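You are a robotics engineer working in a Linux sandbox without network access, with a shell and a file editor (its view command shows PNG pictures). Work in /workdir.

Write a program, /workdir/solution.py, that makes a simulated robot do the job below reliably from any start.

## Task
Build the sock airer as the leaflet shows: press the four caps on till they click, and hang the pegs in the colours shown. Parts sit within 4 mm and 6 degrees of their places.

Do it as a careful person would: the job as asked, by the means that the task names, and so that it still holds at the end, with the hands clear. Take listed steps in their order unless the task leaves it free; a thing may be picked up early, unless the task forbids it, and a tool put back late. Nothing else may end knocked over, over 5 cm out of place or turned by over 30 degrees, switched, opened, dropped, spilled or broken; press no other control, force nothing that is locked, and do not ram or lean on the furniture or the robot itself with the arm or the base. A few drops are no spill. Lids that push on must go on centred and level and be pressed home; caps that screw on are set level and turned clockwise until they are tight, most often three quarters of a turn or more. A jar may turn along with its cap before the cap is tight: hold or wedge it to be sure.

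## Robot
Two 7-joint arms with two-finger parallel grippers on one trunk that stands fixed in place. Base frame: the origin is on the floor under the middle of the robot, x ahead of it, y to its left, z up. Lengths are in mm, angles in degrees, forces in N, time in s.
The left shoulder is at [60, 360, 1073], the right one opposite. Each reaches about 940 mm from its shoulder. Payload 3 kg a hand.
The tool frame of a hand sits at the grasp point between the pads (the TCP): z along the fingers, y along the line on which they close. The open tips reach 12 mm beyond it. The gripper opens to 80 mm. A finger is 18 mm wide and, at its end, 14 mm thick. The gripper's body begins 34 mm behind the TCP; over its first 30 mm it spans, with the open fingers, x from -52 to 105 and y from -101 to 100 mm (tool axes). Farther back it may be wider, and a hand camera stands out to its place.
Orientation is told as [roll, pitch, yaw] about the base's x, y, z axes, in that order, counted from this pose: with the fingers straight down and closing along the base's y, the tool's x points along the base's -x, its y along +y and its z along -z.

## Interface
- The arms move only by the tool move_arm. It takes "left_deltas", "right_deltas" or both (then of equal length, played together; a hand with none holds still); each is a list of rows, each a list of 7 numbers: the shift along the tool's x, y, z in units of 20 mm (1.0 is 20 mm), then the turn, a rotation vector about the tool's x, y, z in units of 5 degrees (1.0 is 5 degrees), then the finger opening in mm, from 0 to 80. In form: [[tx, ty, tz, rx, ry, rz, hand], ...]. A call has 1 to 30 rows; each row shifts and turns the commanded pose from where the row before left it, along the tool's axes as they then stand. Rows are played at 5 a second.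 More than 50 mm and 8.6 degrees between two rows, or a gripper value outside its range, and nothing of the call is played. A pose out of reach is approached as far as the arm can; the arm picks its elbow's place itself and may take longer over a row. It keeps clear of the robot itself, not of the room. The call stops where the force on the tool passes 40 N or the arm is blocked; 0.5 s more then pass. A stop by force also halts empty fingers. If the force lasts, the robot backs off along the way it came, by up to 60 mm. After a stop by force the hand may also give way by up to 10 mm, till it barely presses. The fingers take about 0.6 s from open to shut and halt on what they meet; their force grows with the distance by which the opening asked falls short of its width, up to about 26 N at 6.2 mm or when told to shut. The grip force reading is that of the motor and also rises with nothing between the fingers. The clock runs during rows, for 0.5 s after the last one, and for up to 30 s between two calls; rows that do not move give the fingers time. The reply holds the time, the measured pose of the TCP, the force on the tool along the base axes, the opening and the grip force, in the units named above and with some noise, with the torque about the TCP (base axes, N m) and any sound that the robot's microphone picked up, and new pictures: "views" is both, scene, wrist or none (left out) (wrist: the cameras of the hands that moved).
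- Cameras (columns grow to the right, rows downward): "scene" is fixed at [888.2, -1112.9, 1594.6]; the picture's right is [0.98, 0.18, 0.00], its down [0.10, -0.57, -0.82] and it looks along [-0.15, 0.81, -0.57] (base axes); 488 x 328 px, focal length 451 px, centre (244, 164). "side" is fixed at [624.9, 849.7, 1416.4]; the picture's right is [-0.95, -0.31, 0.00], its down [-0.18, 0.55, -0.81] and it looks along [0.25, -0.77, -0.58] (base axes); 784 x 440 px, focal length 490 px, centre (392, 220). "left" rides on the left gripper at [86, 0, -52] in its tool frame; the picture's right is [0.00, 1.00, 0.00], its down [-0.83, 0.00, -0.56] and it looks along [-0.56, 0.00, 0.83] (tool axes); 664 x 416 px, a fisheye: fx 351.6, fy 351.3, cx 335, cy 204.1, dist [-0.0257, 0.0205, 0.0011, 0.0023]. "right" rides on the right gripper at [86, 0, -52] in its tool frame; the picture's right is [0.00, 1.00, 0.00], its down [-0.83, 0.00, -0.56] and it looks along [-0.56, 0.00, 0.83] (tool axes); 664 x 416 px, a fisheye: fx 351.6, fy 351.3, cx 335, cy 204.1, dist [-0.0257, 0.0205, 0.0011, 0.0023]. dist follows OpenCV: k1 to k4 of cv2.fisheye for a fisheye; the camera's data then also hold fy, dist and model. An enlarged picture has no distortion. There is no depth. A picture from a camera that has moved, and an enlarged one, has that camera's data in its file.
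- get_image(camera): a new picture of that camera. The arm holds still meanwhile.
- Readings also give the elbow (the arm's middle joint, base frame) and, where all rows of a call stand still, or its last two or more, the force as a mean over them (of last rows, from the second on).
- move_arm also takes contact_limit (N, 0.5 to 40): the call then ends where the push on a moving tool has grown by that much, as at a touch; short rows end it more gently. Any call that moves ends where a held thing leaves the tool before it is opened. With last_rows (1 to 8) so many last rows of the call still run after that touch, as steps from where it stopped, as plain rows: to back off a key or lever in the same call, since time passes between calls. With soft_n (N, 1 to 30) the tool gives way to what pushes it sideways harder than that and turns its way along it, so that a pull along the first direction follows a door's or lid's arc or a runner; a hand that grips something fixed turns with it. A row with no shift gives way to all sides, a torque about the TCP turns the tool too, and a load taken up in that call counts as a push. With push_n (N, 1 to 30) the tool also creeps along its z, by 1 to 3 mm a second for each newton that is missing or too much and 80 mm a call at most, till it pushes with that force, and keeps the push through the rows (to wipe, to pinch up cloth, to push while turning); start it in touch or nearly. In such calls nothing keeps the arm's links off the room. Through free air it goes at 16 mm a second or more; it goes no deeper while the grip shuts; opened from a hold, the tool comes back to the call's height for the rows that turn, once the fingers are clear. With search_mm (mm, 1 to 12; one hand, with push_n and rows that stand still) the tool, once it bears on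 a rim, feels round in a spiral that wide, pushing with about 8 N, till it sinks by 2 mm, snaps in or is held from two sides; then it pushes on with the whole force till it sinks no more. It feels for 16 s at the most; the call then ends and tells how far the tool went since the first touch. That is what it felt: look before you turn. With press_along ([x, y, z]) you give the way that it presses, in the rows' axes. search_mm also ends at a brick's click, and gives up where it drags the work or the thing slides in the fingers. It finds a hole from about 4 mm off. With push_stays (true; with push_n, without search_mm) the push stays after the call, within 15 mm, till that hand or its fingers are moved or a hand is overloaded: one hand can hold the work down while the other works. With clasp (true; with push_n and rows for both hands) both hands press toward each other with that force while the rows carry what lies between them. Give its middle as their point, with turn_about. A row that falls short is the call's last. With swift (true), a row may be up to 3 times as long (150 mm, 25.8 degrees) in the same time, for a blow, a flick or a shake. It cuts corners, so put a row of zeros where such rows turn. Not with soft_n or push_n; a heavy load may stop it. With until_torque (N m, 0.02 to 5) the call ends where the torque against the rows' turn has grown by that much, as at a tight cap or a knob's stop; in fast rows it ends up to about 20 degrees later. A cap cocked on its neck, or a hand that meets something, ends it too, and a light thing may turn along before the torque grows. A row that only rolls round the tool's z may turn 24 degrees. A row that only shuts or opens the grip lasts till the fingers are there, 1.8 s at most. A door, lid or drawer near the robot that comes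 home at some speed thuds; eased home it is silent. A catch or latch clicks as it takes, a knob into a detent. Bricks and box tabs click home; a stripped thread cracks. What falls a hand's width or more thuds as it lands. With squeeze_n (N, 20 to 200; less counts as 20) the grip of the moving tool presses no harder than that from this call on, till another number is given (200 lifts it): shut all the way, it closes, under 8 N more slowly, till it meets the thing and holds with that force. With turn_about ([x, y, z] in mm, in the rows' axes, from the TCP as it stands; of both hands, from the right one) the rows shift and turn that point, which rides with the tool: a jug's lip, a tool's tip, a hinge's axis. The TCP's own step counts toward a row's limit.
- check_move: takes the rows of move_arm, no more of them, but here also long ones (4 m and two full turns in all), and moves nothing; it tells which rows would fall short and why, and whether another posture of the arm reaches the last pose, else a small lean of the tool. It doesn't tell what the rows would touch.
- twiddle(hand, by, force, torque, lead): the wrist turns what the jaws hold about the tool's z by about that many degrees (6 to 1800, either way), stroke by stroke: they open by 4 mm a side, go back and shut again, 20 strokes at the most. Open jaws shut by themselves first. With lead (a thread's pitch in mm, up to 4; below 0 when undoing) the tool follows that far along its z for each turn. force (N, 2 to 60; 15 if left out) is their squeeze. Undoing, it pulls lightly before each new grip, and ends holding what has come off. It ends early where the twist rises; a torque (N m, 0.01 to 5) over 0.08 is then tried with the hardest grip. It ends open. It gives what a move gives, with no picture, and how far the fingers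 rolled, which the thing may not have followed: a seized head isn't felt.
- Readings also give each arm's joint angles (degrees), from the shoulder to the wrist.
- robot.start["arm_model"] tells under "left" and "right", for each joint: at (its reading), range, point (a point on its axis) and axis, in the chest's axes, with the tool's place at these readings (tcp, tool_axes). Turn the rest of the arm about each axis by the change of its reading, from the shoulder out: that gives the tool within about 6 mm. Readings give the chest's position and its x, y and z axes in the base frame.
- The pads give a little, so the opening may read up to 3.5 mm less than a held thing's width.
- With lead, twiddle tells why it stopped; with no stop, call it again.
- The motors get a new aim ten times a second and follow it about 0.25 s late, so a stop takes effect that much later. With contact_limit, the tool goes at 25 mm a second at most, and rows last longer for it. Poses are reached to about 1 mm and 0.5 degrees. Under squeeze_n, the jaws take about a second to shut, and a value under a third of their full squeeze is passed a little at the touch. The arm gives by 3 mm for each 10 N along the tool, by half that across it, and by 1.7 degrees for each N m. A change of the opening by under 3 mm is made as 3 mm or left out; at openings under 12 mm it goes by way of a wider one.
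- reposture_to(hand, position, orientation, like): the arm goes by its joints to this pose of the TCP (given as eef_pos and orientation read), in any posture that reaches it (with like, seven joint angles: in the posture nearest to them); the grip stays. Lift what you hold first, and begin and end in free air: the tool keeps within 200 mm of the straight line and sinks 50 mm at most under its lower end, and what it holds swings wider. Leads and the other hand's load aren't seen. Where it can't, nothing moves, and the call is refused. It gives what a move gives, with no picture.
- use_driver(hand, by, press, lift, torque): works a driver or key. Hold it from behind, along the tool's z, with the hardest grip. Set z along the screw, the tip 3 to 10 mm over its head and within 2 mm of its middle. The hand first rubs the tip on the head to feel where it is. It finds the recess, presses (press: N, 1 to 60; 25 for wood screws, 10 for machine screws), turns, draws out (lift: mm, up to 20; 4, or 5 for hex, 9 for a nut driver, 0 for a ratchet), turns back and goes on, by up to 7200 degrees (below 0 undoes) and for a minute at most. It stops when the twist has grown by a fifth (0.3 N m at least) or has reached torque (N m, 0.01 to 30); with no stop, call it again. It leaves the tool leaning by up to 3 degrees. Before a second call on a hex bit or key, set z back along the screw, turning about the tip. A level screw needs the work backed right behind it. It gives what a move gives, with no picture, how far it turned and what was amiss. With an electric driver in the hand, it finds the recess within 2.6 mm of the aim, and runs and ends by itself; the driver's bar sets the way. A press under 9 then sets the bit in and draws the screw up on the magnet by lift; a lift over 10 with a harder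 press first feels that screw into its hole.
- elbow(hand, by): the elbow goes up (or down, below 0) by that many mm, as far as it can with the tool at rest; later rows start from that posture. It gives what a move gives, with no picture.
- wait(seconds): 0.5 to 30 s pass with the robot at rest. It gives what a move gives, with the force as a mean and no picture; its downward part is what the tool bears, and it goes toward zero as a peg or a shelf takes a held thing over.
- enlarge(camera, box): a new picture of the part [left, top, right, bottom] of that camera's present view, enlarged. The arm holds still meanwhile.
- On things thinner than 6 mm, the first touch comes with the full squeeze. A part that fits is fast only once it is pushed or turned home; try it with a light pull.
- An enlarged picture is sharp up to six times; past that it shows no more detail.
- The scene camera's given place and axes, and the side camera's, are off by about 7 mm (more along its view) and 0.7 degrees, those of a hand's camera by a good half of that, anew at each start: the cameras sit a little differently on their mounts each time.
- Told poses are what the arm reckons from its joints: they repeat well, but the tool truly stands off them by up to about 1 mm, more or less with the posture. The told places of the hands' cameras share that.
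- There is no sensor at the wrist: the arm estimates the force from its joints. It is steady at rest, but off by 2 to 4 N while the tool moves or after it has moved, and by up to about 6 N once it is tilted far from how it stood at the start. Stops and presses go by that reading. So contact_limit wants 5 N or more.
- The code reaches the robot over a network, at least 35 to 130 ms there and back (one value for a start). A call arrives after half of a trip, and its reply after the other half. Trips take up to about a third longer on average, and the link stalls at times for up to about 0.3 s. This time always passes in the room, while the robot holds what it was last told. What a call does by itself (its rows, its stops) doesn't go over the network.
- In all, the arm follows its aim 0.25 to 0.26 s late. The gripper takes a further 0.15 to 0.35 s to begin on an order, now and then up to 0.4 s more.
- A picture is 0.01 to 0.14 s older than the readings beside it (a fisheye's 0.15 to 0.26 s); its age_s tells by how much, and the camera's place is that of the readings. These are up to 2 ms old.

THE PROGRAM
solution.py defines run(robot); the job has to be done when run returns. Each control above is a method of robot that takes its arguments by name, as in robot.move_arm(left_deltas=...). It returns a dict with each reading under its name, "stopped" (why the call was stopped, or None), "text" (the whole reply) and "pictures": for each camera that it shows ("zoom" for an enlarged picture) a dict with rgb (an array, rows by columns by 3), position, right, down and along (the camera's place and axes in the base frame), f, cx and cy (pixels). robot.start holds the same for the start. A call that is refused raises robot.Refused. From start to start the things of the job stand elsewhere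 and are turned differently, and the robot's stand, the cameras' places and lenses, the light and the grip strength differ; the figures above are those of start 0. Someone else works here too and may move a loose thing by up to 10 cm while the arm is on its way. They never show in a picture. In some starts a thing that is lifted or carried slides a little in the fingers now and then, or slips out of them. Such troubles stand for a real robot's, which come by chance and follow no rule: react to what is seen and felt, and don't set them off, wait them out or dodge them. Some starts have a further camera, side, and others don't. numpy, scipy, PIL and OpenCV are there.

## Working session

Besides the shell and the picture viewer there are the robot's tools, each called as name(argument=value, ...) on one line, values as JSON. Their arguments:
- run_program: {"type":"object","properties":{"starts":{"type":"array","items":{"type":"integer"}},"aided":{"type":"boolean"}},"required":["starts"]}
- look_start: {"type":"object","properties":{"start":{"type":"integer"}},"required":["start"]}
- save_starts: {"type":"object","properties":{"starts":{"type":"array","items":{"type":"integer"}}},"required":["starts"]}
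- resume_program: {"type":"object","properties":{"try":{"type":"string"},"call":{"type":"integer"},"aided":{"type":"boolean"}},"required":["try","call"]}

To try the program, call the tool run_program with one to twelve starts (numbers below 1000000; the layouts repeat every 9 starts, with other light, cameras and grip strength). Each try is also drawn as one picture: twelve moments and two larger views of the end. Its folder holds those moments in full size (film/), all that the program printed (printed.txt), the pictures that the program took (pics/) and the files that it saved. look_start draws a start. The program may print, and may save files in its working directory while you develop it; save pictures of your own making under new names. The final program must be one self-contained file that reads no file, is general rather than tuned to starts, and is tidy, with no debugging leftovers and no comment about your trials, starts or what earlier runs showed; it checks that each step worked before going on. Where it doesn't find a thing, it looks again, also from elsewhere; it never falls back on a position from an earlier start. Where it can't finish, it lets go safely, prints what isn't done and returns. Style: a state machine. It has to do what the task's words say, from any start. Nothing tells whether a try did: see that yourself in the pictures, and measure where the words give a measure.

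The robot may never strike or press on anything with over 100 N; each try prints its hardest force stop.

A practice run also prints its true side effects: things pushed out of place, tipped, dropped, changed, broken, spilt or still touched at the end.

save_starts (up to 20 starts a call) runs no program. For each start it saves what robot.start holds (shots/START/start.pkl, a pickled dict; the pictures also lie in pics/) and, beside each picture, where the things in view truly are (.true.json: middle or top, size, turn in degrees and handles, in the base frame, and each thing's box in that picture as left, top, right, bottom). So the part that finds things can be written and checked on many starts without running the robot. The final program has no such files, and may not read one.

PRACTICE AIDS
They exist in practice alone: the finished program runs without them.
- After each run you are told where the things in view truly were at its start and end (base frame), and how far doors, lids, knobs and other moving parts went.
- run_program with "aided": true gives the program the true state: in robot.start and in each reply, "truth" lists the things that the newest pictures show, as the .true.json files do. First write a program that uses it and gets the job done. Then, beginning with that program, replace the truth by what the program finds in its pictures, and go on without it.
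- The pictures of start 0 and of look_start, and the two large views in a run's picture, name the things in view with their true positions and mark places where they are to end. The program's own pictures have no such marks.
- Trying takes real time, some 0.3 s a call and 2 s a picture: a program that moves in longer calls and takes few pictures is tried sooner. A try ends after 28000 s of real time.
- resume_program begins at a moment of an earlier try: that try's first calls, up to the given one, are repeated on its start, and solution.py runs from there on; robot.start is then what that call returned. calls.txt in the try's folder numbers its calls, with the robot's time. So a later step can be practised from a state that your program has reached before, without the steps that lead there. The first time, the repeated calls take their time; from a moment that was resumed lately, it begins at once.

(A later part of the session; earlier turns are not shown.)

run_program(starts=[500,501,502,503,504,505,506,507,508,509,510,511])

```text
start 500: the program ran to its end; ended at 1652 s after 739 calls; force stops 0; side effects: none; picture: runs/036_start500/film.png
truly, at the start (base frame, mm): teal airer base middle [846.0, 7.0, 758.0], turned -78.0 degrees; white airer leg middle [816.0, 223.0, 748.0], turned -92.0 degrees; white airer leg middle [851.0, 262.0, 748.0], turned -89.0 degrees; white airer leg middle [832.0, 311.0, 748.0], turned -90.0 degrees; white airer leg middle [862.0, 380.0, 748.0], turned -83.0 degrees; grey end rail middle [624.0, 307.0, 746.0], turned 2.0 degrees; wooden peg bar middle [624.0, -94.0, 746.0], turned -89.0 degrees; grey end rail middle [672.0, 281.0, 746.0], turned 2.0 degrees; wooden peg bar middle [675.0, -75.0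, 746.0], turned -91.0 degrees; red dolly peg middle [873.0, -307.0, 786.0], turned -116.0 degrees; red dolly peg middle [810.0, -327.0, 786.0], turned -116.0 degrees; yellow dolly peg middle [849.0, -245.0, 786.0], turned -116.0 degrees; yellow dolly peg middle [834.0, -388.0, 786.0], turned -116.0 degrees; purple dolly peg middle [791.0, -367.0, 786.0], turned -116.0 degrees; purple dolly peg middle [893.0, -266.0, 786.0], turned -116.0 degrees; blue dolly peg middle [854.0, -347.0, 786.0], turned -116.0 degrees
truly, at the end (base frame, mm): teal airer base middle [689.0, -2.0, 758.0], turned -89.0 degrees; white airer leg middle [760.0, 127.0, 852.0], turned -179.0 degrees; white airer leg middle [614.0, 126.0, 852.0], turned -179.0 degrees; white airer leg middle [763.0, -129.0, 852.0], turned -89.0 degrees; white airer leg middle [617.0, -130.0, 852.0], turned -179.0 degrees; grey end rail middle [687.0, 127.0, 926.0], turned 91.0 degrees; wooden peg bar middle [761.0, -1.0, 938.0], turned 91.0 degrees; grey end rail middle [690.0, -129.0, 926.0], turned -89.0 degrees; wooden peg bar middle [617.0, -2.0, 938.0], turned -89.0 degrees; red dolly peg middle [617.0, 23.0, 918.0], turned -110.0 degrees; red dolly peg middle [616.0, 73.0, 918.0], turned -69.0 degrees; yellow dolly peg middle [618.0, -77.0, 918.0], turned -145.0 degrees; yellow dolly peg middle [618.0, -27.0, 918.0], turned -109.0 degrees; purple dolly peg middle [762.0, 25.0, 917.0], turned -72.0 degrees; purple dolly peg middle [761.0, 75.0, 917.0], turned -85.0 degrees; blue dolly peg middle [763.0, -75.0, 917.0], turned -100.0 degrees
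Pegs from left to right: {'far': ['purple', 'purple', 'blue', 'blue'], 'near': ['red', 'red', 'yellow', 'yellow']}
Fitted the far right leg
Fitted the near right leg
Fitted the far left leg
Fitted the near left leg
Setback in VERIFY: the right rail is not in its place
Setback in REACH: the peg is not where it was
Setback in REACH: the peg is not where it was
Setback in REACH: the peg is not where it was
Setback in REACH: the peg is not where it was
Setback in REACH: the peg is not where it was
Fitted the right rail
Setback in REACH: the peg is not where it was
Fitted the left rail
Fitted the far bar
Fitted the near bar
Setback in ALIGN: the cap cannot be lined up
Fitted the far left cap
Fitted the far right cap
Fitted the near left cap
Fitted the near right cap
Fitted the purple peg 1 of the far bar
Fitted the purple peg 2 of the far bar
Fitted the blue peg 3 of the far bar
Fitted the blue peg 4 of the far bar
Fitted the red peg 1 of the near bar
Fitted the red peg 2 of the near bar
Fitted the yellow peg 3 of the near bar
Fitted the yellow peg 4 of the near bar
The airer is built.

start 501: the program ran to its end; ended at 1726 s after 859 calls; force stops 0; side effects: none; picture: runs/036_start501/film.png
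truly, at the start (base frame, mm): teal airer base middle [855.0, -8.0, 758.0], turned -98.0 degrees; white airer leg middle [832.0, 205.0, 748.0], turned -86.0 degrees; white airer leg middle [865.0, 274.0, 748.0], turned -92.0 degrees; white airer leg middle [817.0, 316.0, 748.0], turned -86.0 degrees; white airer leg middle [823.0, 387.0, 748.0], turned -101.0 degrees; grey end rail middle [608.0, 270.0, 746.0], turned 2.0 degrees; wooden peg bar middle [638.0, 21.0, 746.0], turned -93.0 degrees; grey end rail middle [675.0, 301.0, 746.0], turned -2.0 degrees; wooden peg bar middle [693.0, -7.0, 746.0], turned -88.0 degrees; red dolly peg middle [850.0, -312.0, 786.0], turned -109.0 degrees; red dolly peg middle [789.0, -338.0, 786.0], turned -109.0 degrees; yellow dolly peg middle [819.0, -253.0, 786.0], turned -109.0 degrees; yellow dolly peg middle [820.0, -397.0, 786.0], turned -109.0 degrees; purple dolly peg middle [774.0, -381.0, 786.0], turned -109.0 degrees; purple dolly peg middle [865.0, -269.0, 786.0], turned -109.0 degrees; blue dolly peg middle [835.0, -354.0, 786.0], turned -109.0 degrees
truly, at the end (base frame, mm): teal airer base middle [687.0, 1.0, 758.0], turned -90.0 degrees; white airer leg middle [613.0, -126.0, 852.0], turned 180.0 degrees; white airer leg middle [761.0, 129.0, 852.0], turned 180.0 degrees; white airer leg middle [614.0, 130.0, 852.0], turned 179.0 degrees; white airer leg middle [759.0, -127.0, 852.0], turned -90.0 degrees; grey end rail middle [687.0, 129.0, 926.0], turned 90.0 degrees; wooden peg bar middle [614.0, 2.0, 938.0], turned -90.0 degrees; grey end rail middle [686.0, -127.0, 926.0], turned -90.0 degrees; wooden peg bar middle [760.0, 1.0, 938.0], turned -90.0 degrees; red dolly peg middle [615.0, 27.0, 917.0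], turned -110.0 degrees; red dolly peg middle [614.0, 76.0, 917.0], turned -50.0 degrees; yellow dolly peg middle [614.0, -23.0, 917.0], turned -50.0 degrees; yellow dolly peg middle [614.0, -73.0, 917.0], turned -35.0 degrees; purple dolly peg middle [760.0, 77.0, 917.0], turned -35.0 degrees; purple dolly peg middle [760.0, 26.0, 917.0], turned 106.0 degrees; blue dolly peg middle [759.0, -23.0, 917.0], turned -65.0 degrees
Pegs from left to right: {'far': ['purple', 'purple', 'blue', 'blue'], 'near': ['red', 'red', 'yellow', 'yellow']}
Fitted the far right leg
Fitted the near right leg
Fitted the far left leg
Fitted the near left leg
Fitted the right rail
Fitted the left rail
Fitted the far bar
Fitted the near bar
Fitted the far left cap
Fitted the far right cap
Setback in ALIGN: the cap has slipped from the right hand
Fitted the near left cap
Setback in REACH: the peg is not where it was
Setback in GRASP: the fingers missed the cap
Setback in REACH: the cap is not where it was
Setback in REACH: the cap is not where it was
Setback in GRASP: the fingers missed the cap
Setback in ALIGN: the near bar is not where it was
Setback in ALIGN: the near bar is not where it was
Setback in ALIGN: the cap cannot be lined up
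Setback in ALIGN: the near bar is not where it was
Setback in ALIGN: the near bar is not where it was
Setback in ALIGN: the near bar is not where it was
Setback in ALIGN: the near bar is not where it was
Giving up on the near right cap
Fitted the purple peg 1 of the far bar
Fitted the purple peg 2 of the far bar
Fitted the blue peg 3 of the far bar
Fitted the blue peg 4 of the far bar
Fitted the red peg 1 of the near bar
Fitted the red peg 2 of the near bar
Fitted the yellow peg 3 of the near bar
Fitted the yellow peg 4 of the near bar
Not done: near right cap

start 502: the program ran to its end; ended at 864 s after 528 calls; force stops 0; side effects: none; picture: runs/036_start502/film.png
truly, at the start (base frame, mm): teal airer base middle [855.0, -3.0, 758.0], turned -81.0 degrees; white airer leg middle [847.0, 194.0, 748.0], turned -87.0 degrees; white airer leg middle [856.0, 263.0, 748.0], turned -97.0 degrees; white airer leg middle [846.0, 312.0, 748.0], turned -87.0 degrees; white airer leg middle [824.0, 386.0, 748.0], turned -83.0 degrees; grey end rail middle [604.0, 259.0, 746.0], turned 4.0 degrees; wooden peg bar middle [617.0, -67.0, 746.0], turned -88.0 degrees; grey end rail middle [667.0, 292.0, 746.0], turned -5.0 degrees; wooden peg bar middle [703.0, 44.0, 746.0], turned -89.0 degrees; red dolly peg middle [818.0, -323.0, 786.0], turned -91.0 degrees; red dolly peg middle [770.0, -368.0, 786.0], turned -91.0 degrees; yellow dolly peg middle [771.0, -278.0, 786.0], turned -91.0 degrees; yellow dolly peg middle [817.0, -413.0, 786.0], turned -91.0 degrees; purple dolly peg middle [769.0, -413.0, 786.0], turned -91.0 degrees; purple dolly peg middle [819.0, -278.0, 786.0], turned -91.0 degrees; blue dolly peg middle [818.0, -368.0,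 786.0], turned -91.0 degrees
truly, at the end (base frame, mm): teal airer base middle [688.0, -4.0, 758.0], turned -90.0 degrees; white airer leg middle [615.0, -132.0, 852.0], turned -180.0 degrees; white airer leg middle [760.0, 124.0, 852.0], turned -180.0 degrees; white airer leg middle [614.0, 124.0, 852.0], turned -180.0 degrees; white airer leg middle [761.0, -132.0, 852.0], turned -90.0 degrees; grey end rail middle [687.0, 124.0, 926.0], turned 90.0 degrees; wooden peg bar middle [761.0, -4.0, 938.0], turned -90.0 degrees; grey end rail middle [688.0, -132.0, 926.0], turned -90.0 degrees; wooden peg bar middle [615.0, -4.0, 938.0], turned -90.0 degrees; red dolly peg middle [615.0, 71.0, 917.0], turned -29.0 degrees; red dolly peg middle [616.0, 21.0, 917.0], turned -30.0 degrees; yellow dolly peg middle [616.0, -28.0, 917.0], turned -60.0 degrees; yellow dolly peg middle [616.0, -78.0, 917.0], turned -45.0 degrees; purple dolly peg middle [761.0, 71.0, 917.0], turned -16.0 degrees; purple dolly peg middle [761.0, 21.0, 917.0], turned -91.0 degrees; blue dolly peg middle [761.0, -28.0, 917.0], turned -46.0 degrees
Pegs from left to right: {'far': ['purple', 'purple', 'blue', 'blue'], 'near': ['red', 'red', 'yellow', 'yellow']}
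Fitted the far right leg
Fitted the near right leg
Fitted the far left leg
Fitted the near left leg
Fitted the right rail
Fitted the left rail
Fitted the far bar
Fitted the near bar
Fitted the far left cap
Fitted the far right cap
Fitted the near left cap
Fitted the near right cap
Fitted the purple peg 1 of the far bar
Fitted the purple peg 2 of the far bar
Fitted the blue peg 3 of the far bar
Fitted the blue peg 4 of the far bar
Fitted the red peg 1 of the near bar
Fitted the red peg 2 of the near bar
Fitted the yellow peg 3 of the near bar
Fitted the yellow peg 4 of the near bar
The airer is built.

start 503: the program ran to its end; ended at 864 s after 514 calls; force stops 0; side effects: none; picture: runs/036_start503/film.png
truly, at the start (base frame, mm): teal airer base middle [857.0, 19.0, 758.0], turned -77.0 degrees; white airer leg middle [830.0, 210.0, 748.0], turned -90.0 degrees; white airer leg middle [814.0, 272.0, 748.0], turned -89.0 degrees; white airer leg middle [821.0, 322.0, 748.0], turned -93.0 degrees; white airer leg middle [822.0, 394.0, 748.0], turned -85.0 degrees; grey end rail middle [624.0, 257.0, 746.0], turned -2.0 degrees; wooden peg bar middle [633.0, -105.0, 746.0], turned -89.0 degrees; grey end rail middle [667.0, 275.0, 746.0], turned -2.0 degrees; wooden peg bar middle [681.0, -27.0, 746.0], turned -88.0 degrees; red dolly peg middle [833.0, -236.0, 786.0], turned -83.0 degrees; red dolly peg middle [791.0, -286.0, 786.0], turned -83.0 degrees; yellow dolly peg middle [780.0, -197.0, 786.0], turned -83.0 degrees; yellow dolly peg middle [844.0, -325.0, 786.0], turned -83.0 degrees; purple dolly peg middle [797.0, -331.0, 786.0], turned -83.0 degrees; purple dolly peg middle [828.0, -191.0, 786.0], turned -83.0 degrees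; blue dolly peg middle [839.0, -281.0, 786.0], turned -83.0 degrees
truly, at the end (base frame, mm): teal airer base middle [688.0, 2.0, 758.0], turned -89.0 degrees; white airer leg middle [760.0, 131.0, 852.0], turned -179.0 degrees; white airer leg middle [762.0, -125.0, 852.0], turned -89.0 degrees; white airer leg middle [616.0, -127.0, 852.0], turned -179.0 degrees; white airer leg middle [614.0, 129.0, 852.0], turned -179.0 degrees; grey end rail middle [686.0, 129.0, 926.0], turned -89.0 degrees; wooden peg bar middle [761.0, 2.0, 938.0], turned -90.0 degrees; grey end rail middle [688.0, -127.0, 926.0], turned -89.0 degrees; wooden peg bar middle [615.0, 0.0, 938.0], turned -90.0 degrees; red dolly peg middle [616.0, 26.0, 917.0], turned -83.0 degrees; red dolly peg middle [615.0, 75.0, 917.0], turned -37.0 degrees; yellow dolly peg middle [617.0, -75.0, 917.0], turned -37.0 degrees; yellow dolly peg middle [616.0, -24.0, 917.0], turned -82.0 degrees; purple dolly peg middle [760.0, 76.0, 917.0], turned -21.0 degrees; purple dolly peg middle [761.0, 27.0, 917.0], turned -96.0 degrees; blue dolly peg middle [762.0, -23.0, 917.0], turned -53.0 degrees
Pegs from left to right: {'far': ['purple', 'purple', 'blue', 'blue'], 'near': ['red', 'red', 'yellow', 'yellow']}
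Fitted the far right leg
Fitted the near right leg
Fitted the far left leg
Fitted the near left leg
Fitted the right rail
Fitted the left rail
Fitted the far bar
Fitted the near bar
Fitted the far left cap
Fitted the far right cap
Fitted the near left cap
Fitted the near right cap
Fitted the purple peg 1 of the far bar
Fitted the purple peg 2 of the far bar
Fitted the blue peg 3 of the far bar
Fitted the blue peg 4 of the far bar
Fitted the red peg 1 of the near bar
Fitted the red peg 2 of the near bar
Fitted the yellow peg 3 of the near bar
Fitted the yellow peg 4 of the near bar
The airer is built.

start 504: the program ran to its end; ended at 968 s after 545 calls; force stops 0; side effects: none; picture: runs/036_start504/film.png
truly, at the start (base frame, mm): teal airer base middle [836.0, 13.0, 758.0], turned -97.0 degrees; white airer leg middle [852.0, 216.0, 748.0], turned -84.0 degrees; white airer leg middle [830.0, 269.0, 748.0], turned -87.0 degrees; white airer leg middle [830.0, 310.0, 748.0], turned -90.0 degrees; white airer leg middle [849.0, 354.0, 748.0], turned -84.0 degrees; grey end rail middle [624.0, 291.0, 746.0], turned 3.0 degrees; wooden peg bar middle [619.0, -12.0, 746.0], turned -88.0 degrees; grey end rail middle [682.0, 244.0, 746.0], turned -7.0 degrees; wooden peg bar middle [681.0, -43.0, 746.0], turned -86.0 degrees; red dolly peg middle [826.0, -248.0, 786.0], turned -76.0 degrees; red dolly peg middle [790.0, -303.0, 786.0], turned -76.0 degrees; yellow dolly peg middle [769.0, -216.0, 786.0], turned -76.0 degrees; yellow dolly peg middle [848.0, -336.0, 786.0], turned -76.0 degrees; purple dolly peg middle [801.0, -347.0, 786.0], turned -76.0 degrees; purple dolly peg middle [816.0, -205.0, 786.0], turned -76.0 degrees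; blue dolly peg middle [837.0, -292.0, 786.0], turned -76.0 degrees
truly, at the end (base frame, mm): teal airer base middle [688.0, 10.0, 758.0], turned -91.0 degrees; white airer leg middle [616.0, 139.0, 852.0], turned 179.0 degrees; white airer leg middle [759.0, -119.0, 852.0], turned -91.0 degrees; white airer leg middle [762.0, 137.0, 852.0], turned 179.0 degrees; white airer leg middle [614.0, -117.0, 852.0], turned 179.0 degrees; grey end rail middle [689.0, 137.0, 926.0], turned 89.0 degrees; wooden peg bar middle [615.0, 10.0, 938.0], turned -90.0 degrees; grey end rail middle [686.0, -118.0, 926.0], turned 89.0 degrees; wooden peg bar middle [762.0, 9.0, 938.0], turned -91.0 degrees; red dolly peg middle [615.0, 34.0, 917.0], turned -76.0 degrees; red dolly peg middle [616.0, 84.0, 917.0], turned -16.0 degrees; yellow dolly peg middle [615.0, -16.0, 917.0], turned -31.0 degrees; yellow dolly peg middle [615.0, -65.0, 917.0], turned -92.0 degrees; purple dolly peg middle [763.0, 83.0, 917.0], turned -32.0 degrees; purple dolly peg middle [763.0, 33.0, 917.0], turned -76.0 degrees; blue dolly peg middle [762.0, -17.0, 917.0], turned -32.0 degrees
Pegs from left to right: {'far': ['purple', 'purple', 'blue', 'blue'], 'near': ['red', 'red', 'yellow', 'yellow']}
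Setback in REACH: the leg is not where it was
Fitted the far right leg
Fitted the near right leg
Fitted the far left leg
Fitted the near left leg
Fitted the right rail
Fitted the left rail
Fitted the far bar
Fitted the near bar
Fitted the far left cap
Fitted the far right cap
Fitted the near left cap
Fitted the near right cap
Fitted the purple peg 1 of the far bar
Fitted the purple peg 2 of the far bar
Fitted the blue peg 3 of the far bar
Fitted the blue peg 4 of the far bar
Fitted the red peg 1 of the near bar
Fitted the red peg 2 of the near bar
Fitted the yellow peg 3 of the near bar
Fitted the yellow peg 4 of the near bar
The airer is built.

start 505: the program ran to its end; ended at 902 s after 547 calls; force stops 0; side effects: none; picture: runs/036_start505/film.png
truly, at the start (base frame, mm): teal airer base middle [848.0, 16.0, 758.0], turned -102.0 degrees; white airer leg middle [843.0, 221.0, 748.0], turned -87.0 degrees; white airer leg middle [830.0, 260.0, 748.0], turned -90.0 degrees; white airer leg middle [818.0, 305.0, 748.0], turned -86.0 degrees; white airer leg middle [825.0, 387.0, 748.0], turned -95.0 degrees; grey end rail middle [625.0, 284.0, 746.0], turned -2.0 degrees; wooden peg bar middle [640.0, -95.0, 746.0], turned -93.0 degrees; grey end rail middle [678.0, 301.0, 746.0], turned 0.0 degrees; wooden peg bar middle [687.0, 0.0, 746.0], turned -90.0 degrees; red dolly peg middle [875.0, -291.0, 786.0], turned -104.0 degrees; red dolly peg middle [818.0, -323.0, 786.0], turned -104.0 degrees; yellow dolly peg middle [839.0, -236.0, 786.0], turned -104.0 degrees; yellow dolly peg middle [854.0, -378.0, 786.0], turned -104.0 degrees; purple dolly peg middle [807.0, -367.0, 786.0], turned -104.0 degrees; purple dolly peg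 middle [886.0, -247.0, 786.0], turned -104.0 degrees; blue dolly peg middle [864.0, -335.0, 786.0], turned -104.0 degrees
truly, at the end (base frame, mm): teal airer base middle [689.0, 10.0, 758.0], turned -90.0 degrees; white airer leg middle [616.0, 138.0, 852.0], turned 180.0 degrees; white airer leg middle [762.0, 137.0, 852.0], turned 180.0 degrees; white airer leg middle [761.0, -119.0, 852.0], turned -90.0 degrees; white airer leg middle [615.0, -118.0, 852.0], turned 180.0 degrees; grey end rail middle [689.0, 138.0, 926.0], turned -90.0 degrees; wooden peg bar middle [616.0, 10.0, 938.0], turned -90.0 degrees; grey end rail middle [688.0, -118.0, 926.0], turned -90.0 degrees; wooden peg bar middle [762.0, 10.0, 938.0], turned -90.0 degrees; red dolly peg middle [617.0, 36.0, 917.0], turned -105.0 degrees; red dolly peg middle [617.0, 86.0, 917.0], turned -45.0 degrees; yellow dolly peg middle [617.0, -66.0, 917.0], turned -119.0 degrees; yellow dolly peg middle [617.0, -14.0, 917.0], turned -105.0 degrees; purple dolly peg middle [763.0, 85.0, 917.0], turned -59.0 degrees; purple dolly peg middle [762.0, 35.0, 917.0], turned -74.0 degrees; blue dolly peg middle [762.0, -65.0, 917.0], turned -105.0 degrees
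Pegs from left to right: {'far': ['purple', 'purple', 'blue', 'blue'], 'near': ['red', 'red', 'yellow', 'yellow']}
Fitted the far right leg
Fitted the near right leg
Fitted the far left leg
Fitted the near left leg
Fitted the right rail
Fitted the left rail
Fitted the far bar
Fitted the near bar
Fitted the far left cap
Fitted the far right cap
Fitted the near left cap
Fitted the near right cap
Fitted the purple peg 1 of the far bar
Fitted the purple peg 2 of the far bar
Fitted the blue peg 3 of the far bar
Fitted the blue peg 4 of the far bar
Fitted the red peg 1 of the near bar
Fitted the red peg 2 of the near bar
Fitted the yellow peg 3 of the near bar
Fitted the yellow peg 4 of the near bar
The airer is built.

start 506: the program ran to its end; ended at 978 s after 586 calls; force stops 0; side effects: none; picture: runs/036_start506/film.png
truly, at the start (base frame, mm): teal airer base middle [852.0, -5.0, 758.0], turned -76.0 degrees; white airer leg middle [897.0, 195.0, 748.0], turned -89.0 degrees; white airer leg middle [872.0, 241.0, 748.0], turned -85.0 degrees; white airer leg middle [845.0, 289.0, 748.0], turned -93.0 degrees; white airer leg middle [840.0, 361.0, 748.0], turned -95.0 degrees; grey end rail middle [611.0, 296.0, 746.0], turned 6.0 degrees; wooden peg bar middle [636.0, -65.0, 746.0], turned -88.0 degrees; grey end rail middle [672.0, 313.0, 746.0], turned -7.0 degrees; wooden peg bar middle [688.0, 15.0, 746.0], turned -92.0 degrees; red dolly peg middle [829.0, -309.0, 786.0], turned -88.0 degrees; red dolly peg middle [783.0, -356.0, 786.0], turned -88.0 degrees; yellow dolly peg middle [780.0, -266.0, 786.0], turned -88.0 degrees; yellow dolly peg middle [833.0, -399.0, 786.0], turned -88.0 degrees; purple dolly peg middle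 [785.0, -401.0, 786.0], turned -88.0 degrees; purple dolly peg middle [827.0, -264.0, 786.0], turned -88.0 degrees; blue dolly peg middle [831.0, -354.0, 786.0], turned -88.0 degrees
truly, at the end (base frame, mm): teal airer base middle [686.0, -7.0, 758.0], turned -90.0 degrees; white airer leg middle [613.0, 121.0, 852.0], turned 180.0 degrees; white airer leg middle [759.0, 121.0, 852.0], turned 180.0 degrees; white airer leg middle [613.0, -135.0, 852.0], turned 180.0 degrees; white airer leg middle [760.0, -134.0, 852.0], turned -90.0 degrees; grey end rail middle [686.0, 121.0, 926.0], turned 90.0 degrees; wooden peg bar middle [613.0, -7.0, 938.0], turned -90.0 degrees; grey end rail middle [686.0, -135.0, 926.0], turned -90.0 degrees; wooden peg bar middle [760.0, -6.0, 938.0], turned -90.0 degrees; red dolly peg middle [612.0, 17.0, 917.0], turned -27.0 degrees; red dolly peg middle [612.0, 68.0, 917.0], turned -28.0 degrees; yellow dolly peg middle [613.0, -32.0, 917.0], turned -42.0 degrees; yellow dolly peg middle [613.0, -82.0, 917.0], turned -87.0 degrees; purple dolly peg middle [761.0, 68.0, 917.0], turned -28.0 degrees; purple dolly peg middle [761.0, 19.0, 917.0], turned -73.0 degrees; blue dolly peg middle [761.0, -32.0, 917.0], turned -43.0 degrees
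Pegs from left to right: {'far': ['purple', 'purple', 'blue', 'blue'], 'near': ['red', 'red', 'yellow', 'yellow']}
Fitted the far right leg
Fitted the near right leg
Fitted the far left leg
Setback in ALIGN: the base is not where it was
Fitted the near left leg
Fitted the right rail
Fitted the left rail
Fitted the far bar
Fitted the near bar
Fitted the far left cap
Fitted the far right cap
Fitted the near left cap
Fitted the near right cap
Fitted the purple peg 1 of the far bar
Fitted the purple peg 2 of the far bar
Fitted the blue peg 3 of the far bar
Fitted the blue peg 4 of the far bar
Fitted the red peg 1 of the near bar
Fitted the red peg 2 of the near bar
Fitted the yellow peg 3 of the near bar
Fitted the yellow peg 4 of the near bar
The airer is built.

start 507: the program ran to its end; ended at 1044 s after 633 calls; force stops 0; side effects: none; picture: runs/036_start507/film.png
truly, at the start (base frame, mm): teal airer base middle [829.0, -2.0, 758.0], turned -85.0 degrees; white airer leg middle [825.0, 223.0, 748.0], turned -93.0 degrees; white airer leg middle [830.0, 260.0, 748.0], turned -90.0 degrees; white airer leg middle [829.0, 313.0, 748.0], turned -88.0 degrees; white airer leg middle [816.0, 371.0, 748.0], turned -94.0 degrees; grey end rail middle [626.0, 325.0, 746.0], turned 1.0 degrees; wooden peg bar middle [635.0, 42.0, 746.0], turned -89.0 degrees; grey end rail middle [667.0, 307.0, 746.0], turned 1.0 degrees; wooden peg bar middle [688.0, -51.0, 746.0], turned -89.0 degrees; red dolly peg middle [846.0, -318.0, 786.0], turned -61.0 degrees; red dolly peg middle [826.0, -381.0, 786.0], turned -61.0 degrees; yellow dolly peg middle [783.0, -302.0, 786.0], turned -61.0 degrees; yellow dolly peg middle [889.0, -397.0, 786.0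], turned -61.0 degrees; purple dolly peg middle [847.0, -420.0, 786.0], turned -61.0 degrees; purple dolly peg middle [825.0, -279.0, 786.0], turned -61.0 degrees; blue dolly peg middle [868.0, -358.0, 786.0], turned -61.0 degrees
truly, at the end (base frame, mm): teal airer base middle [686.0, -1.0, 758.0], turned -90.0 degrees; white airer leg middle [613.0, 127.0, 852.0], turned -180.0 degrees; white airer leg middle [759.0, 127.0, 852.0], turned -180.0 degrees; white airer leg middle [613.0, -130.0, 852.0], turned -180.0 degrees; white airer leg middle [759.0, -129.0, 852.0], turned -90.0 degrees; grey end rail middle [686.0, -130.0, 926.0], turned -90.0 degrees; wooden peg bar middle [612.0, -2.0, 938.0], turned -90.0 degrees; grey end rail middle [686.0, 127.0, 926.0], turned -90.0 degrees; wooden peg bar middle [760.0, -1.0, 938.0], turned -90.0 degrees; red dolly peg middle [612.0, 22.0, 918.0], turned -61.0 degrees; red dolly peg middle [612.0, 72.0, 917.0], turned -3.0 degrees; yellow dolly peg middle [612.0, -28.0, 918.0], turned -16.0 degrees; yellow dolly peg middle [613.0, -78.0, 918.0], turned -77.0 degrees; purple dolly peg middle [760.0, 74.0, 917.0], turned -1.0 degrees; purple dolly peg middle [760.0, 24.0, 917.0], turned -32.0 degrees; blue dolly peg middle [760.0, -76.0, 917.0], turned -62.0 degrees
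Setback in READ_LEAFLET: the leaflet's plan is not to be seen
Pegs from left to right: {'far': ['purple', 'purple', 'blue', 'blue'], 'near': ['red', 'red', 'yellow', 'yellow']}
Fitted the far right leg
Fitted the near right leg
Setback in ALIGN: the leg has slipped from the left hand
Fitted the far left leg
Fitted the near left leg
Fitted the right rail
Fitted the left rail
Fitted the far bar
Fitted the near bar
Fitted the far left cap
Fitted the far right cap
Fitted the near left cap
Fitted the near right cap
Fitted the purple peg 1 of the far bar
Fitted the purple peg 2 of the far bar
Fitted the blue peg 3 of the far bar
Fitted the blue peg 4 of the far bar
Fitted the red peg 1 of the near bar
Fitted the red peg 2 of the near bar
Fitted the yellow peg 3 of the near bar
Fitted the yellow peg 4 of the near bar
The airer is built.

start 508: the program ran to its end; ended at 911 s after 532 calls; force stops 0; side effects: none; picture: runs/036_start508/film.png
truly, at the start (base frame, mm): teal airer base middle [848.0, 2.0, 758.0], turned -74.0 degrees; white airer leg middle [851.0, 218.0, 748.0], turned -96.0 degrees; white airer leg middle [849.0, 262.0, 748.0], turned -90.0 degrees; white airer leg middle [849.0, 296.0, 748.0], turned -90.0 degrees; white airer leg middle [857.0, 366.0, 748.0], turned -76.0 degrees; grey end rail middle [617.0, 312.0, 746.0], turned 12.0 degrees; wooden peg bar middle [627.0, 15.0, 746.0], turned -98.0 degrees; grey end rail middle [687.0, 285.0, 746.0], turned 9.0 degrees; wooden peg bar middle [687.0, 0.0, 746.0], turned -90.0 degrees; red dolly peg middle [824.0, -250.0, 786.0], turned -88.0 degrees; red dolly peg middle [778.0, -297.0, 786.0], turned -88.0 degrees; yellow dolly peg middle [774.0, -207.0, 786.0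], turned -88.0 degrees; yellow dolly peg middle [828.0, -340.0, 786.0], turned -88.0 degrees; purple dolly peg middle [780.0, -342.0, 786.0], turned -88.0 degrees; purple dolly peg middle [822.0, -205.0, 786.0], turned -88.0 degrees; blue dolly peg middle [826.0, -295.0, 786.0], turned -88.0 degrees
truly, at the end (base frame, mm): teal airer base middle [686.0, -3.0, 758.0], turned -90.0 degrees; white airer leg middle [613.0, -131.0, 852.0], turned 180.0 degrees; white airer leg middle [760.0, 125.0, 852.0], turned 180.0 degrees; white airer leg middle [614.0, 125.0, 852.0], turned 180.0 degrees; white airer leg middle [759.0, -132.0, 852.0], turned -90.0 degrees; grey end rail middle [687.0, 125.0, 926.0], turned 89.0 degrees; wooden peg bar middle [760.0, -4.0, 938.0], turned -90.0 degrees; grey end rail middle [686.0, -131.0, 926.0], turned -90.0 degrees; wooden peg bar middle [613.0, -2.0, 938.0], turned -90.0 degrees; red dolly peg middle [613.0, 73.0, 917.0], turned -27.0 degrees; red dolly peg middle [613.0, 23.0, 917.0], turned -42.0 degrees; yellow dolly peg middle [613.0, -77.0, 917.0], turned -43.0 degrees; yellow dolly peg middle [613.0, -27.0, 917.0], turned -87.0 degrees; purple dolly peg middle [761.0, 72.0, 917.0], turned -27.0 degrees; purple dolly peg middle [761.0, 22.0, 917.0], turned -87.0 degrees; blue dolly peg middle [760.0, -28.0, 917.0], turned -55.0 degrees
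Pegs from left to right: {'far': ['purple', 'purple', 'blue', 'blue'], 'near': ['red', 'red', 'yellow', 'yellow']}
Fitted the far right leg
Fitted the near right leg
Fitted the far left leg
Fitted the near left leg
Fitted the right rail
Fitted the left rail
Fitted the far bar
Fitted the near bar
Fitted the far left cap
Fitted the far right cap
Fitted the near left cap
Fitted the near right cap
Fitted the purple peg 1 of the far bar
Fitted the purple peg 2 of the far bar
Fitted the blue peg 3 of the far bar
Fitted the blue peg 4 of the far bar
Fitted the red peg 1 of the near bar
Fitted the red peg 2 of the near bar
Fitted the yellow peg 3 of the near bar
Fitted the yellow peg 4 of the near bar
The airer is built.

start 509: the program ran to its end; ended at 888 s after 531 calls; force stops 0; side effects: none; picture: runs/036_start509/film.png
truly, at the start (base frame, mm): teal airer base middle [846.0, 8.0, 758.0], turned -78.0 degrees; white airer leg middle [816.0, 224.0, 748.0], turned -92.0 degrees; white airer leg middle [851.0, 262.0, 748.0], turned -89.0 degrees; white airer leg middle [832.0, 311.0, 748.0], turned -90.0 degrees; white airer leg middle [862.0, 380.0, 748.0], turned -83.0 degrees; grey end rail middle [623.0, 307.0, 746.0], turned 2.0 degrees; wooden peg bar middle [624.0, -94.0, 746.0], turned -89.0 degrees; grey end rail middle [672.0, 282.0, 746.0], turned 2.0 degrees; wooden peg bar middle [675.0, -75.0, 746.0], turned -91.0 degrees; red dolly peg middle [873.0, -306.0, 786.0], turned -116.0 degrees; red dolly peg middle [811.0, -326.0, 786.0], turned -116.0 degrees; yellow dolly peg middle [849.0, -245.0, 786.0], turned -116.0 degrees; yellow dolly peg middle [834.0, -388.0, 786.0], turned -116.0 degrees; purple dolly peg middle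 [791.0, -367.0, 786.0], turned -116.0 degrees; purple dolly peg middle [893.0, -266.0, 786.0], turned -116.0 degrees; blue dolly peg middle [854.0, -347.0, 786.0], turned -116.0 degrees
truly, at the end (base frame, mm): teal airer base middle [688.0, -1.0, 758.0], turned -90.0 degrees; white airer leg middle [615.0, 127.0, 852.0], turned -180.0 degrees; white airer leg middle [760.0, 128.0, 852.0], turned -180.0 degrees; white airer leg middle [762.0, -128.0, 852.0], turned -90.0 degrees; white airer leg middle [616.0, -129.0, 852.0], turned -180.0 degrees; grey end rail middle [689.0, -129.0, 926.0], turned -90.0 degrees; wooden peg bar middle [761.0, 0.0, 938.0], turned -90.0 degrees; grey end rail middle [687.0, 127.0, 926.0], turned -90.0 degrees; wooden peg bar middle [616.0, -1.0, 938.0], turned -90.0 degrees; red dolly peg middle [617.0, 24.0, 917.0], turned -115.0 degrees; red dolly peg middle [616.0, 74.0, 917.0], turned -70.0 degrees; yellow dolly peg middle [617.0, -77.0, 917.0], turned -145.0 degrees; yellow dolly peg middle [616.0, -27.0, 917.0], turned -115.0 degrees; purple dolly peg middle [761.0, 26.0, 917.0], turned -70.0 degrees; purple dolly peg middle [760.0, 76.0, 917.0], turned -85.0 degrees; blue dolly peg middle [762.0, -75.0, 917.0], turned -100.0 degrees
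Pegs from left to right: {'far': ['purple', 'purple', 'blue', 'blue'], 'near': ['red', 'red', 'yellow', 'yellow']}
Fitted the far right leg
Fitted the near right leg
Fitted the far left leg
Fitted the near left leg
Fitted the right rail
Fitted the left rail
Fitted the far bar
Fitted the near bar
Fitted the far left cap
Fitted the far right cap
Fitted the near left cap
Fitted the near right cap
Fitted the purple peg 1 of the far bar
Fitted the purple peg 2 of the far bar
Fitted the blue peg 3 of the far bar
Fitted the blue peg 4 of the far bar
Fitted the red peg 1 of the near bar
Fitted the red peg 2 of the near bar
Fitted the yellow peg 3 of the near bar
Fitted the yellow peg 4 of the near bar
The airer is built.

start 510: the program ran to its end; ended at 953 s after 557 calls; force stops 0; side effects: none; picture: runs/036_start510/film.png
truly, at the start (base frame, mm): teal airer base middle [855.0, -8.0, 758.0], turned -98.0 degrees; white airer leg middle [832.0, 205.0, 748.0], turned -86.0 degrees; white airer leg middle [865.0, 274.0, 748.0], turned -92.0 degrees; white airer leg middle [817.0, 316.0, 748.0], turned -86.0 degrees; white airer leg middle [823.0, 387.0, 748.0], turned -101.0 degrees; grey end rail middle [608.0, 270.0, 746.0], turned 2.0 degrees; wooden peg bar middle [638.0, 21.0, 746.0], turned -93.0 degrees; grey end rail middle [675.0, 301.0, 746.0], turned -2.0 degrees; wooden peg bar middle [693.0, -7.0, 746.0], turned -88.0 degrees; red dolly peg middle [850.0, -312.0, 786.0], turned -109.0 degrees; red dolly peg middle [789.0, -338.0, 786.0], turned -109.0 degrees; yellow dolly peg middle [819.0, -253.0, 786.0], turned -109.0 degrees; yellow dolly peg middle [820.0, -397.0, 786.0], turned -109.0 degrees; purple dolly peg middle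 [774.0, -381.0, 786.0], turned -109.0 degrees; purple dolly peg middle [865.0, -269.0, 786.0], turned -109.0 degrees; blue dolly peg middle [835.0, -354.0, 786.0], turned -109.0 degrees
truly, at the end (base frame, mm): teal airer base middle [687.0, 5.0, 758.0], turned -90.0 degrees; white airer leg middle [759.0, -124.0, 852.0], turned -90.0 degrees; white airer leg middle [761.0, 132.0, 852.0], turned 180.0 degrees; white airer leg middle [614.0, 133.0, 852.0], turned 180.0 degrees; white airer leg middle [613.0, -123.0, 852.0], turned 180.0 degrees; grey end rail middle [687.0, 132.0, 926.0], turned 90.0 degrees; wooden peg bar middle [615.0, 4.0, 938.0], turned -90.0 degrees; grey end rail middle [686.0, -124.0, 926.0], turned -90.0 degrees; wooden peg bar middle [760.0, 4.0, 938.0], turned -90.0 degrees; red dolly peg middle [615.0, 29.0, 917.0], turned -110.0 degrees; red dolly peg middle [615.0, 79.0, 917.0], turned -50.0 degrees; yellow dolly peg middle [615.0, -71.0, 917.0], turned -125.0 degrees; yellow dolly peg middle [615.0, -21.0, 917.0], turned -35.0 degrees; purple dolly peg middle [760.0, 79.0, 917.0], turned -84.0 degrees; purple dolly peg middle [760.0, 28.0, 917.0], turned -80.0 degrees; blue dolly peg middle [760.0, -21.0, 917.0], turned -65.0 degrees
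Pegs from left to right: {'far': ['purple', 'purple', 'blue', 'blue'], 'near': ['red', 'red', 'yellow', 'yellow']}
Fitted the far right leg
Fitted the near right leg
Fitted the far left leg
Fitted the near left leg
Fitted the right rail
Fitted the left rail
Fitted the far bar
Fitted the near bar
Fitted the far left cap
Fitted the far right cap
Fitted the near left cap
Fitted the near right cap
Fitted the purple peg 1 of the far bar
Fitted the purple peg 2 of the far bar
Fitted the blue peg 3 of the far bar
Fitted the blue peg 4 of the far bar
Fitted the red peg 1 of the near bar
Fitted the red peg 2 of the near bar
Fitted the yellow peg 3 of the near bar
Fitted the yellow peg 4 of the near bar
The airer is built.

start 511: the program ran to its end; ended at 907 s after 553 calls; force stops 0; side effects: none; picture: runs/036_start511/film.png
truly, at the start (base frame, mm): teal airer base middle [855.0, -3.0, 758.0], turned -81.0 degrees; white airer leg middle [847.0, 194.0, 748.0], turned -87.0 degrees; white airer leg middle [856.0, 263.0, 748.0], turned -97.0 degrees; white airer leg middle [846.0, 312.0, 748.0], turned -87.0 degrees; white airer leg middle [824.0, 386.0, 748.0], turned -83.0 degrees; grey end rail middle [604.0, 259.0, 746.0], turned 4.0 degrees; wooden peg bar middle [617.0, -67.0, 746.0], turned -88.0 degrees; grey end rail middle [667.0, 292.0, 746.0], turned -5.0 degrees; wooden peg bar middle [703.0, 44.0, 746.0], turned -89.0 degrees; red dolly peg middle [818.0, -323.0, 786.0], turned -91.0 degrees; red dolly peg middle [770.0, -368.0, 786.0], turned -91.0 degrees; yellow dolly peg middle [771.0, -278.0, 786.0], turned -91.0 degrees; yellow dolly peg middle [817.0, -413.0, 786.0], turned -91.0 degrees; purple dolly peg middle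 [769.0, -413.0, 786.0], turned -91.0 degrees; purple dolly peg middle [819.0, -278.0, 786.0], turned -91.0 degrees; blue dolly peg middle [818.0, -368.0, 786.0], turned -91.0 degrees
truly, at the end (base frame, mm): teal airer base middle [689.0, -1.0, 758.0], turned -90.0 degrees; white airer leg middle [616.0, 128.0, 852.0], turned -180.0 degrees; white airer leg middle [616.0, -129.0, 852.0], turned -180.0 degrees; white airer leg middle [762.0, 128.0, 852.0], turned -180.0 degrees; white airer leg middle [762.0, -128.0, 852.0], turned -90.0 degrees; grey end rail middle [689.0, 128.0, 926.0], turned 90.0 degrees; wooden peg bar middle [762.0, 0.0, 938.0], turned -90.0 degrees; grey end rail middle [689.0, -129.0, 926.0], turned -90.0 degrees; wooden peg bar middle [615.0, 0.0, 938.0], turned -90.0 degrees; red dolly peg middle [615.0, 26.0, 918.0], turned -31.0 degrees; red dolly peg middle [615.0, 74.0, 918.0], turned -15.0 degrees; yellow dolly peg middle [615.0, -26.0, 917.0], turned -45.0 degrees; yellow dolly peg middle [616.0, -75.0, 917.0], turned -15.0 degrees; purple dolly peg middle [762.0, 75.0, 917.0], turned -16.0 degrees; purple dolly peg middle [762.0, 25.0, 917.0], turned -76.0 degrees; blue dolly peg middle [762.0, -24.0, 917.0], turned -45.0 degrees
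Pegs from left to right: {'far': ['purple', 'purple', 'blue', 'blue'], 'near': ['red', 'red', 'yellow', 'yellow']}
Fitted the far right leg
Fitted the near right leg
Fitted the far left leg
Fitted the near left leg
Fitted the right rail
Fitted the left rail
Fitted the far bar
Fitted the near bar
Fitted the far left cap
Fitted the far right cap
Fitted the near left cap
Fitted the near right cap
Fitted the purple peg 1 of the far bar
Fitted the purple peg 2 of the far bar
Fitted the blue peg 3 of the far bar
Fitted the blue peg 4 of the far bar
Setback in REACH: the peg is not where it was
Fitted the red peg 1 of the near bar
Fitted the red peg 2 of the near bar
Fitted the yellow peg 3 of the near bar
Fitted the yellow peg 4 of the near bar
The airer is built.
```

```bash
cd /workdir/runs/036_start501; ls; ls pics | wc -l; ls pics | sed -n '1,8p'; sed -n '1,5p' calls.txt | cut -c1-200; cat printed.txt | head -5
```

```text
calls.txt
film
film.png
pics
printed.txt
solution.py
382
000_left.json
000_left.png
000_right.json
000_right.png
000_scene.json
000_scene.png
000_side.json
000_side.png
1 3.1 s move_arm
2 5.6 s move_arm
3 7.6 s move_arm
4 7.6 s get_image
5 9.4 s move_arm
Pegs from left to right: {'far': ['purple', 'purple', 'blue', 'blue'], 'near': ['red', 'red', 'yellow', 'yellow']}
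Fitted the far right leg
Fitted the near right leg
Fitted the far left leg
Fitted the near left leg
```

View /workdir/runs/036_start501/film.png

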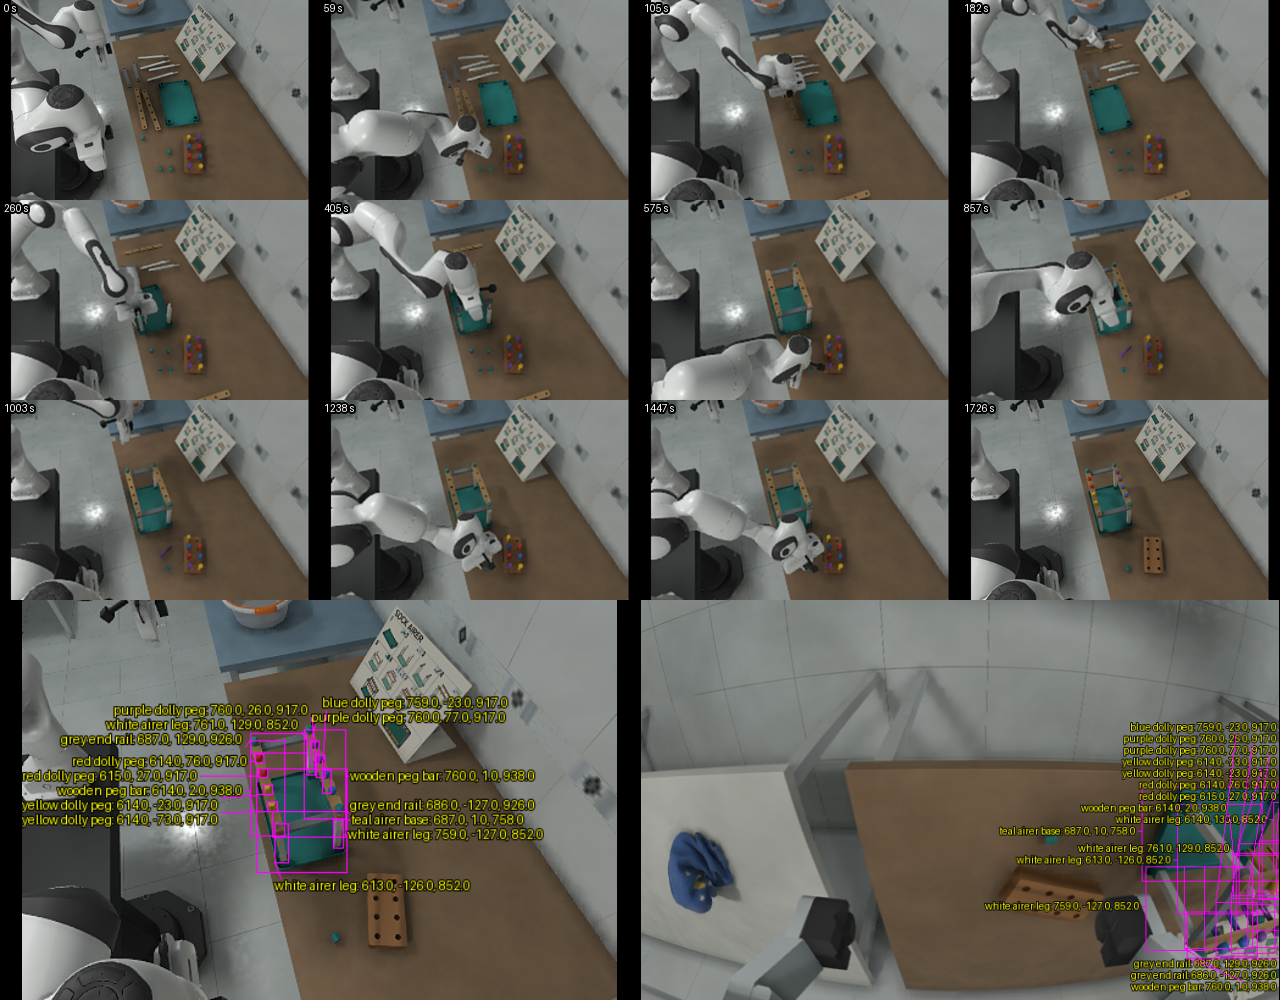

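```bash
cd /workdir/runs/036_start501; ls pics/*.png | sed 's/pics\///' | tr '\n' ' '; cat pics/100_*.json | head -50; cat ../../dev/mont.py; grep -n "get_image\|enlarge" calls.txt | awk '{print $1,$2}' | tr '\n' ';'
```

```text
000_left.png 000_right.png 000_scene.png 000_side.png 005_right.png 007_right.png 008_right.png 011_right.png 016_left.png 018_left.png 019_left.png 022_left.png 024_zoom.png 029_right.png 048_right.png 063_right.png 068_left.png 087_left.png 093_left.png 096_left.png 109_left.png 111_left.png 122_left.png 130_left.png 133_left.png 147_left.png 150_left.png 161_left.png 168_left.png 170_left.png 186_left.png 188_left.png 198_left.png 206_left.png 208_left.png 222_left.png 224_left.png 235_left.png 237_left.png 247_left.png 250_left.png 252_left.png 254_left.png 264_left.png 269_left.png 271_left.png 273_left.png 275_left.png 286_left.png 292_left.png 294_left.png 298_left.png 300_left.png 310_left.png 315_left.png 318_right.png 320_right.png 323_right.png 335_right.png 337_right.png 345_right.png 348_right.png 360_right.png 362_right.png 370_right.png 373_right.png 382_right.png 391_right.png 393_right.png 406_right.png 408_right.png 411_left.png 413_left.png 417_right.png 424_right.png 432_right.png 435_right.png 437_right.png 439_right.png 442_left.png 444_left.png 447_right.png 463_right.png 465_right.png 468_left.png 470_left.png 486_right.png 488_right.png 491_left.png 494_left.png 497_right.png 499_right.png 511_right.png 513_right.png 517_left.png 519_left.png 522_right.png 524_right.png 526_right.png 529_right.png 532_left.png 534_left.png 537_right.png 539_right.png 541_right.png 543_right.png 547_left.png 549_left.png 552_right.png 554_right.png 563_right.png 565_right.png 569_left.png 571_left.png 574_right.png 576_right.png 587_right.png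 595_right.png 597_right.png 600_left.png 602_left.png 605_right.png 607_right.png 615_right.png 623_right.png 625_right.png 628_left.png 630_left.png 633_right.png 635_right.png 643_right.png 645_right.png 647_right.png 655_right.png 657_right.png 660_left.png 662_left.png 665_right.png 667_right.png 677_right.png 684_right.png 686_right.png 689_left.png 691_left.png 694_right.png 696_right.png 706_right.png 713_right.png 715_right.png 718_left.png 720_left.png 723_right.png 725_right.png 735_right.png 742_right.png 744_right.png 747_left.png 749_left.png 752_right.png 754_right.png 760_right.png 768_right.png 770_right.png 773_left.png 775_left.png 778_right.png 784_right.png 792_right.png 794_right.png 804_right.png 812_right.png 814_right.png 823_right.png 828_right.png 830_right.png 840_right.png 846_right.png 849_right.png 857_right.png 859_right.png 867_right.png 869_right.png 878_right.png 885_right.png 887_right.png 899_right.png 905_right.png 907_right.png 913_right.png 918_right.png 920_right.png import pickle,numpy as np,cv2,sys
for cam in ['scene','side','left','right']:
    ims=[]
    for s in range(9):
        d=pickle.load(open(f'shots/{s}/start.pkl','rb'))
        p=d['pictures'].get(cam)
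        if p is None: im=np.zeros((416,664,3),np.uint8)
        else:
            im=p['rgb']; print(s,cam,im.shape,p['position'],p['f']); im=cv2.resize(im,(664,416))
        ims.append(im)
    m=np.vstack([np.hstack(ims[i*3:i*3+3]) for i in range(3)])
    cv2.imwrite(f'view/m_{cam}.png',m[...,::-1])
4:4 7.6;6:6 9.5;7:7 10.5;9:9 12.9;13:13 20.9;15:15 22.8;16:16 24.0;18:18 26.4;20:20 28.1;23:23 46.5;39:39 68.6;51:51 91.5;54:54 105.0;70:70 130.3;75:75 140.2;77:77 148.6;88:88 172.2;90:90 177.6;99:99 191.9;107:107 201.2;109:109 206.9;122:122 233.2;124:124 239.2;134:134 253.5;140:140 262.3;142:142 268.3;156:156 292.5;158:158 297.6;167:167 310.8;175:175 320.9;177:177 326.5;189:189 345.7;191:191 349.9;201:201 364.6;203:203 366.2;213:213 378.3;215:215 384.7;217:217 387.2;219:219 392.6;228:228 405.3;233:233 413.0;235:235 416.3;237:237 419.1;239:239 423.4;249:249 435.9;255:255 444.6;257:257 449.1;260:260 458.4;262:262 465.2;271:271 479.1;276:276 488.8;279:279 499.5;281:281 502.9;283:283 507.8;295:295 523.1;297:297 524.5;305:305 533.7;307:307 541.2;319:319 556.7;321:321 558.6;329:329 569.2;331:331 574.9;340:340 586.7;349:349 597.5;351:351 603.0;363:363 620.4;365:365 622.7;368:368 629.7;370:370 632.1;373:373 645.5;380:380 656.4;388:388 666.2;390:390 678.7;392:392 682.8;394:394 685.2;397:397 691.7;399:399 694.1;402:402 712.5;417:417 737.3;419:419 739.7;422:422 746.4;424:424 748.9;439:439 805.4;441:441 807.8;444:444 814.4;446:446 816.8;449:449 834.6;451:451 839.3;463:463 854.9;465:465 857.3;468:468 863.8;470:470 866.2;473:473 885.1;475:475 895.1;477:477 900.9;479:479 903.3;482:482 909.9;484:484 912.3;487:487 932.2;489:489 940.8;491:491 946.0;493:493 948.4;496:496 955.0;498:498 957.4;501:501 974.0;503:503 981.0;512:512 994.2;514:514 996.6;517:517 1003.1;519:519 1005.5;522:522 1026.8;524:524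 1032.9;535:535 1047.4;542:542 1064.5;544:544 1067.0;547:547 1073.5;549:549 1075.9;552:552 1094.0;554:554 1099.8;562:562 1111.9;569:569 1129.3;571:571 1131.7;574:574 1138.3;576:576 1140.7;579:579 1158.9;581:581 1164.5;588:588 1176.0;590:590 1177.4;592:592 1179.1;600:600 1196.6;602:602 1199.0;605:605 1205.5;607:607 1208.0;610:610 1228.9;612:612 1235.4;621:621 1248.5;628:628 1264.8;630:630 1267.2;633:633 1273.8;635:635 1276.2;638:638 1295.2;640:640 1301.1;649:649 1314.2;656:656 1331.2;658:658 1333.6;661:661 1340.1;663:663 1342.5;666:666 1360.6;668:668 1366.3;677:677 1379.6;684:684 1396.3;686:686 1398.7;689:689 1405.1;691:691 1407.5;694:694 1424.6;696:696 1430.2;702:702 1440.8;709:709 1457.3;711:711 1459.8;714:714 1466.3;716:716 1468.7;719:719 1487.3;725:725 1498.0;733:733 1510.2;735:735 1517.1;744:744 1532.1;752:752 1544.2;754:754 1549.3;763:763 1561.5;768:768 1572.8;770:770 1577.0;780:780 1589.6;786:786 1600.2;788:788 1605.4;796:796 1617.3;798:798 1618.8;806:806 1630.8;808:808 1636.3;817:817 1648.8;824:824 1660.2;826:826 1666.0;838:838 1680.5;843:843 1690.4;845:845 1695.6;851:851 1705.5;856:856 1715.3;858:858 1719.5;cat: 'pics/100_*.json': No such file or directory
```

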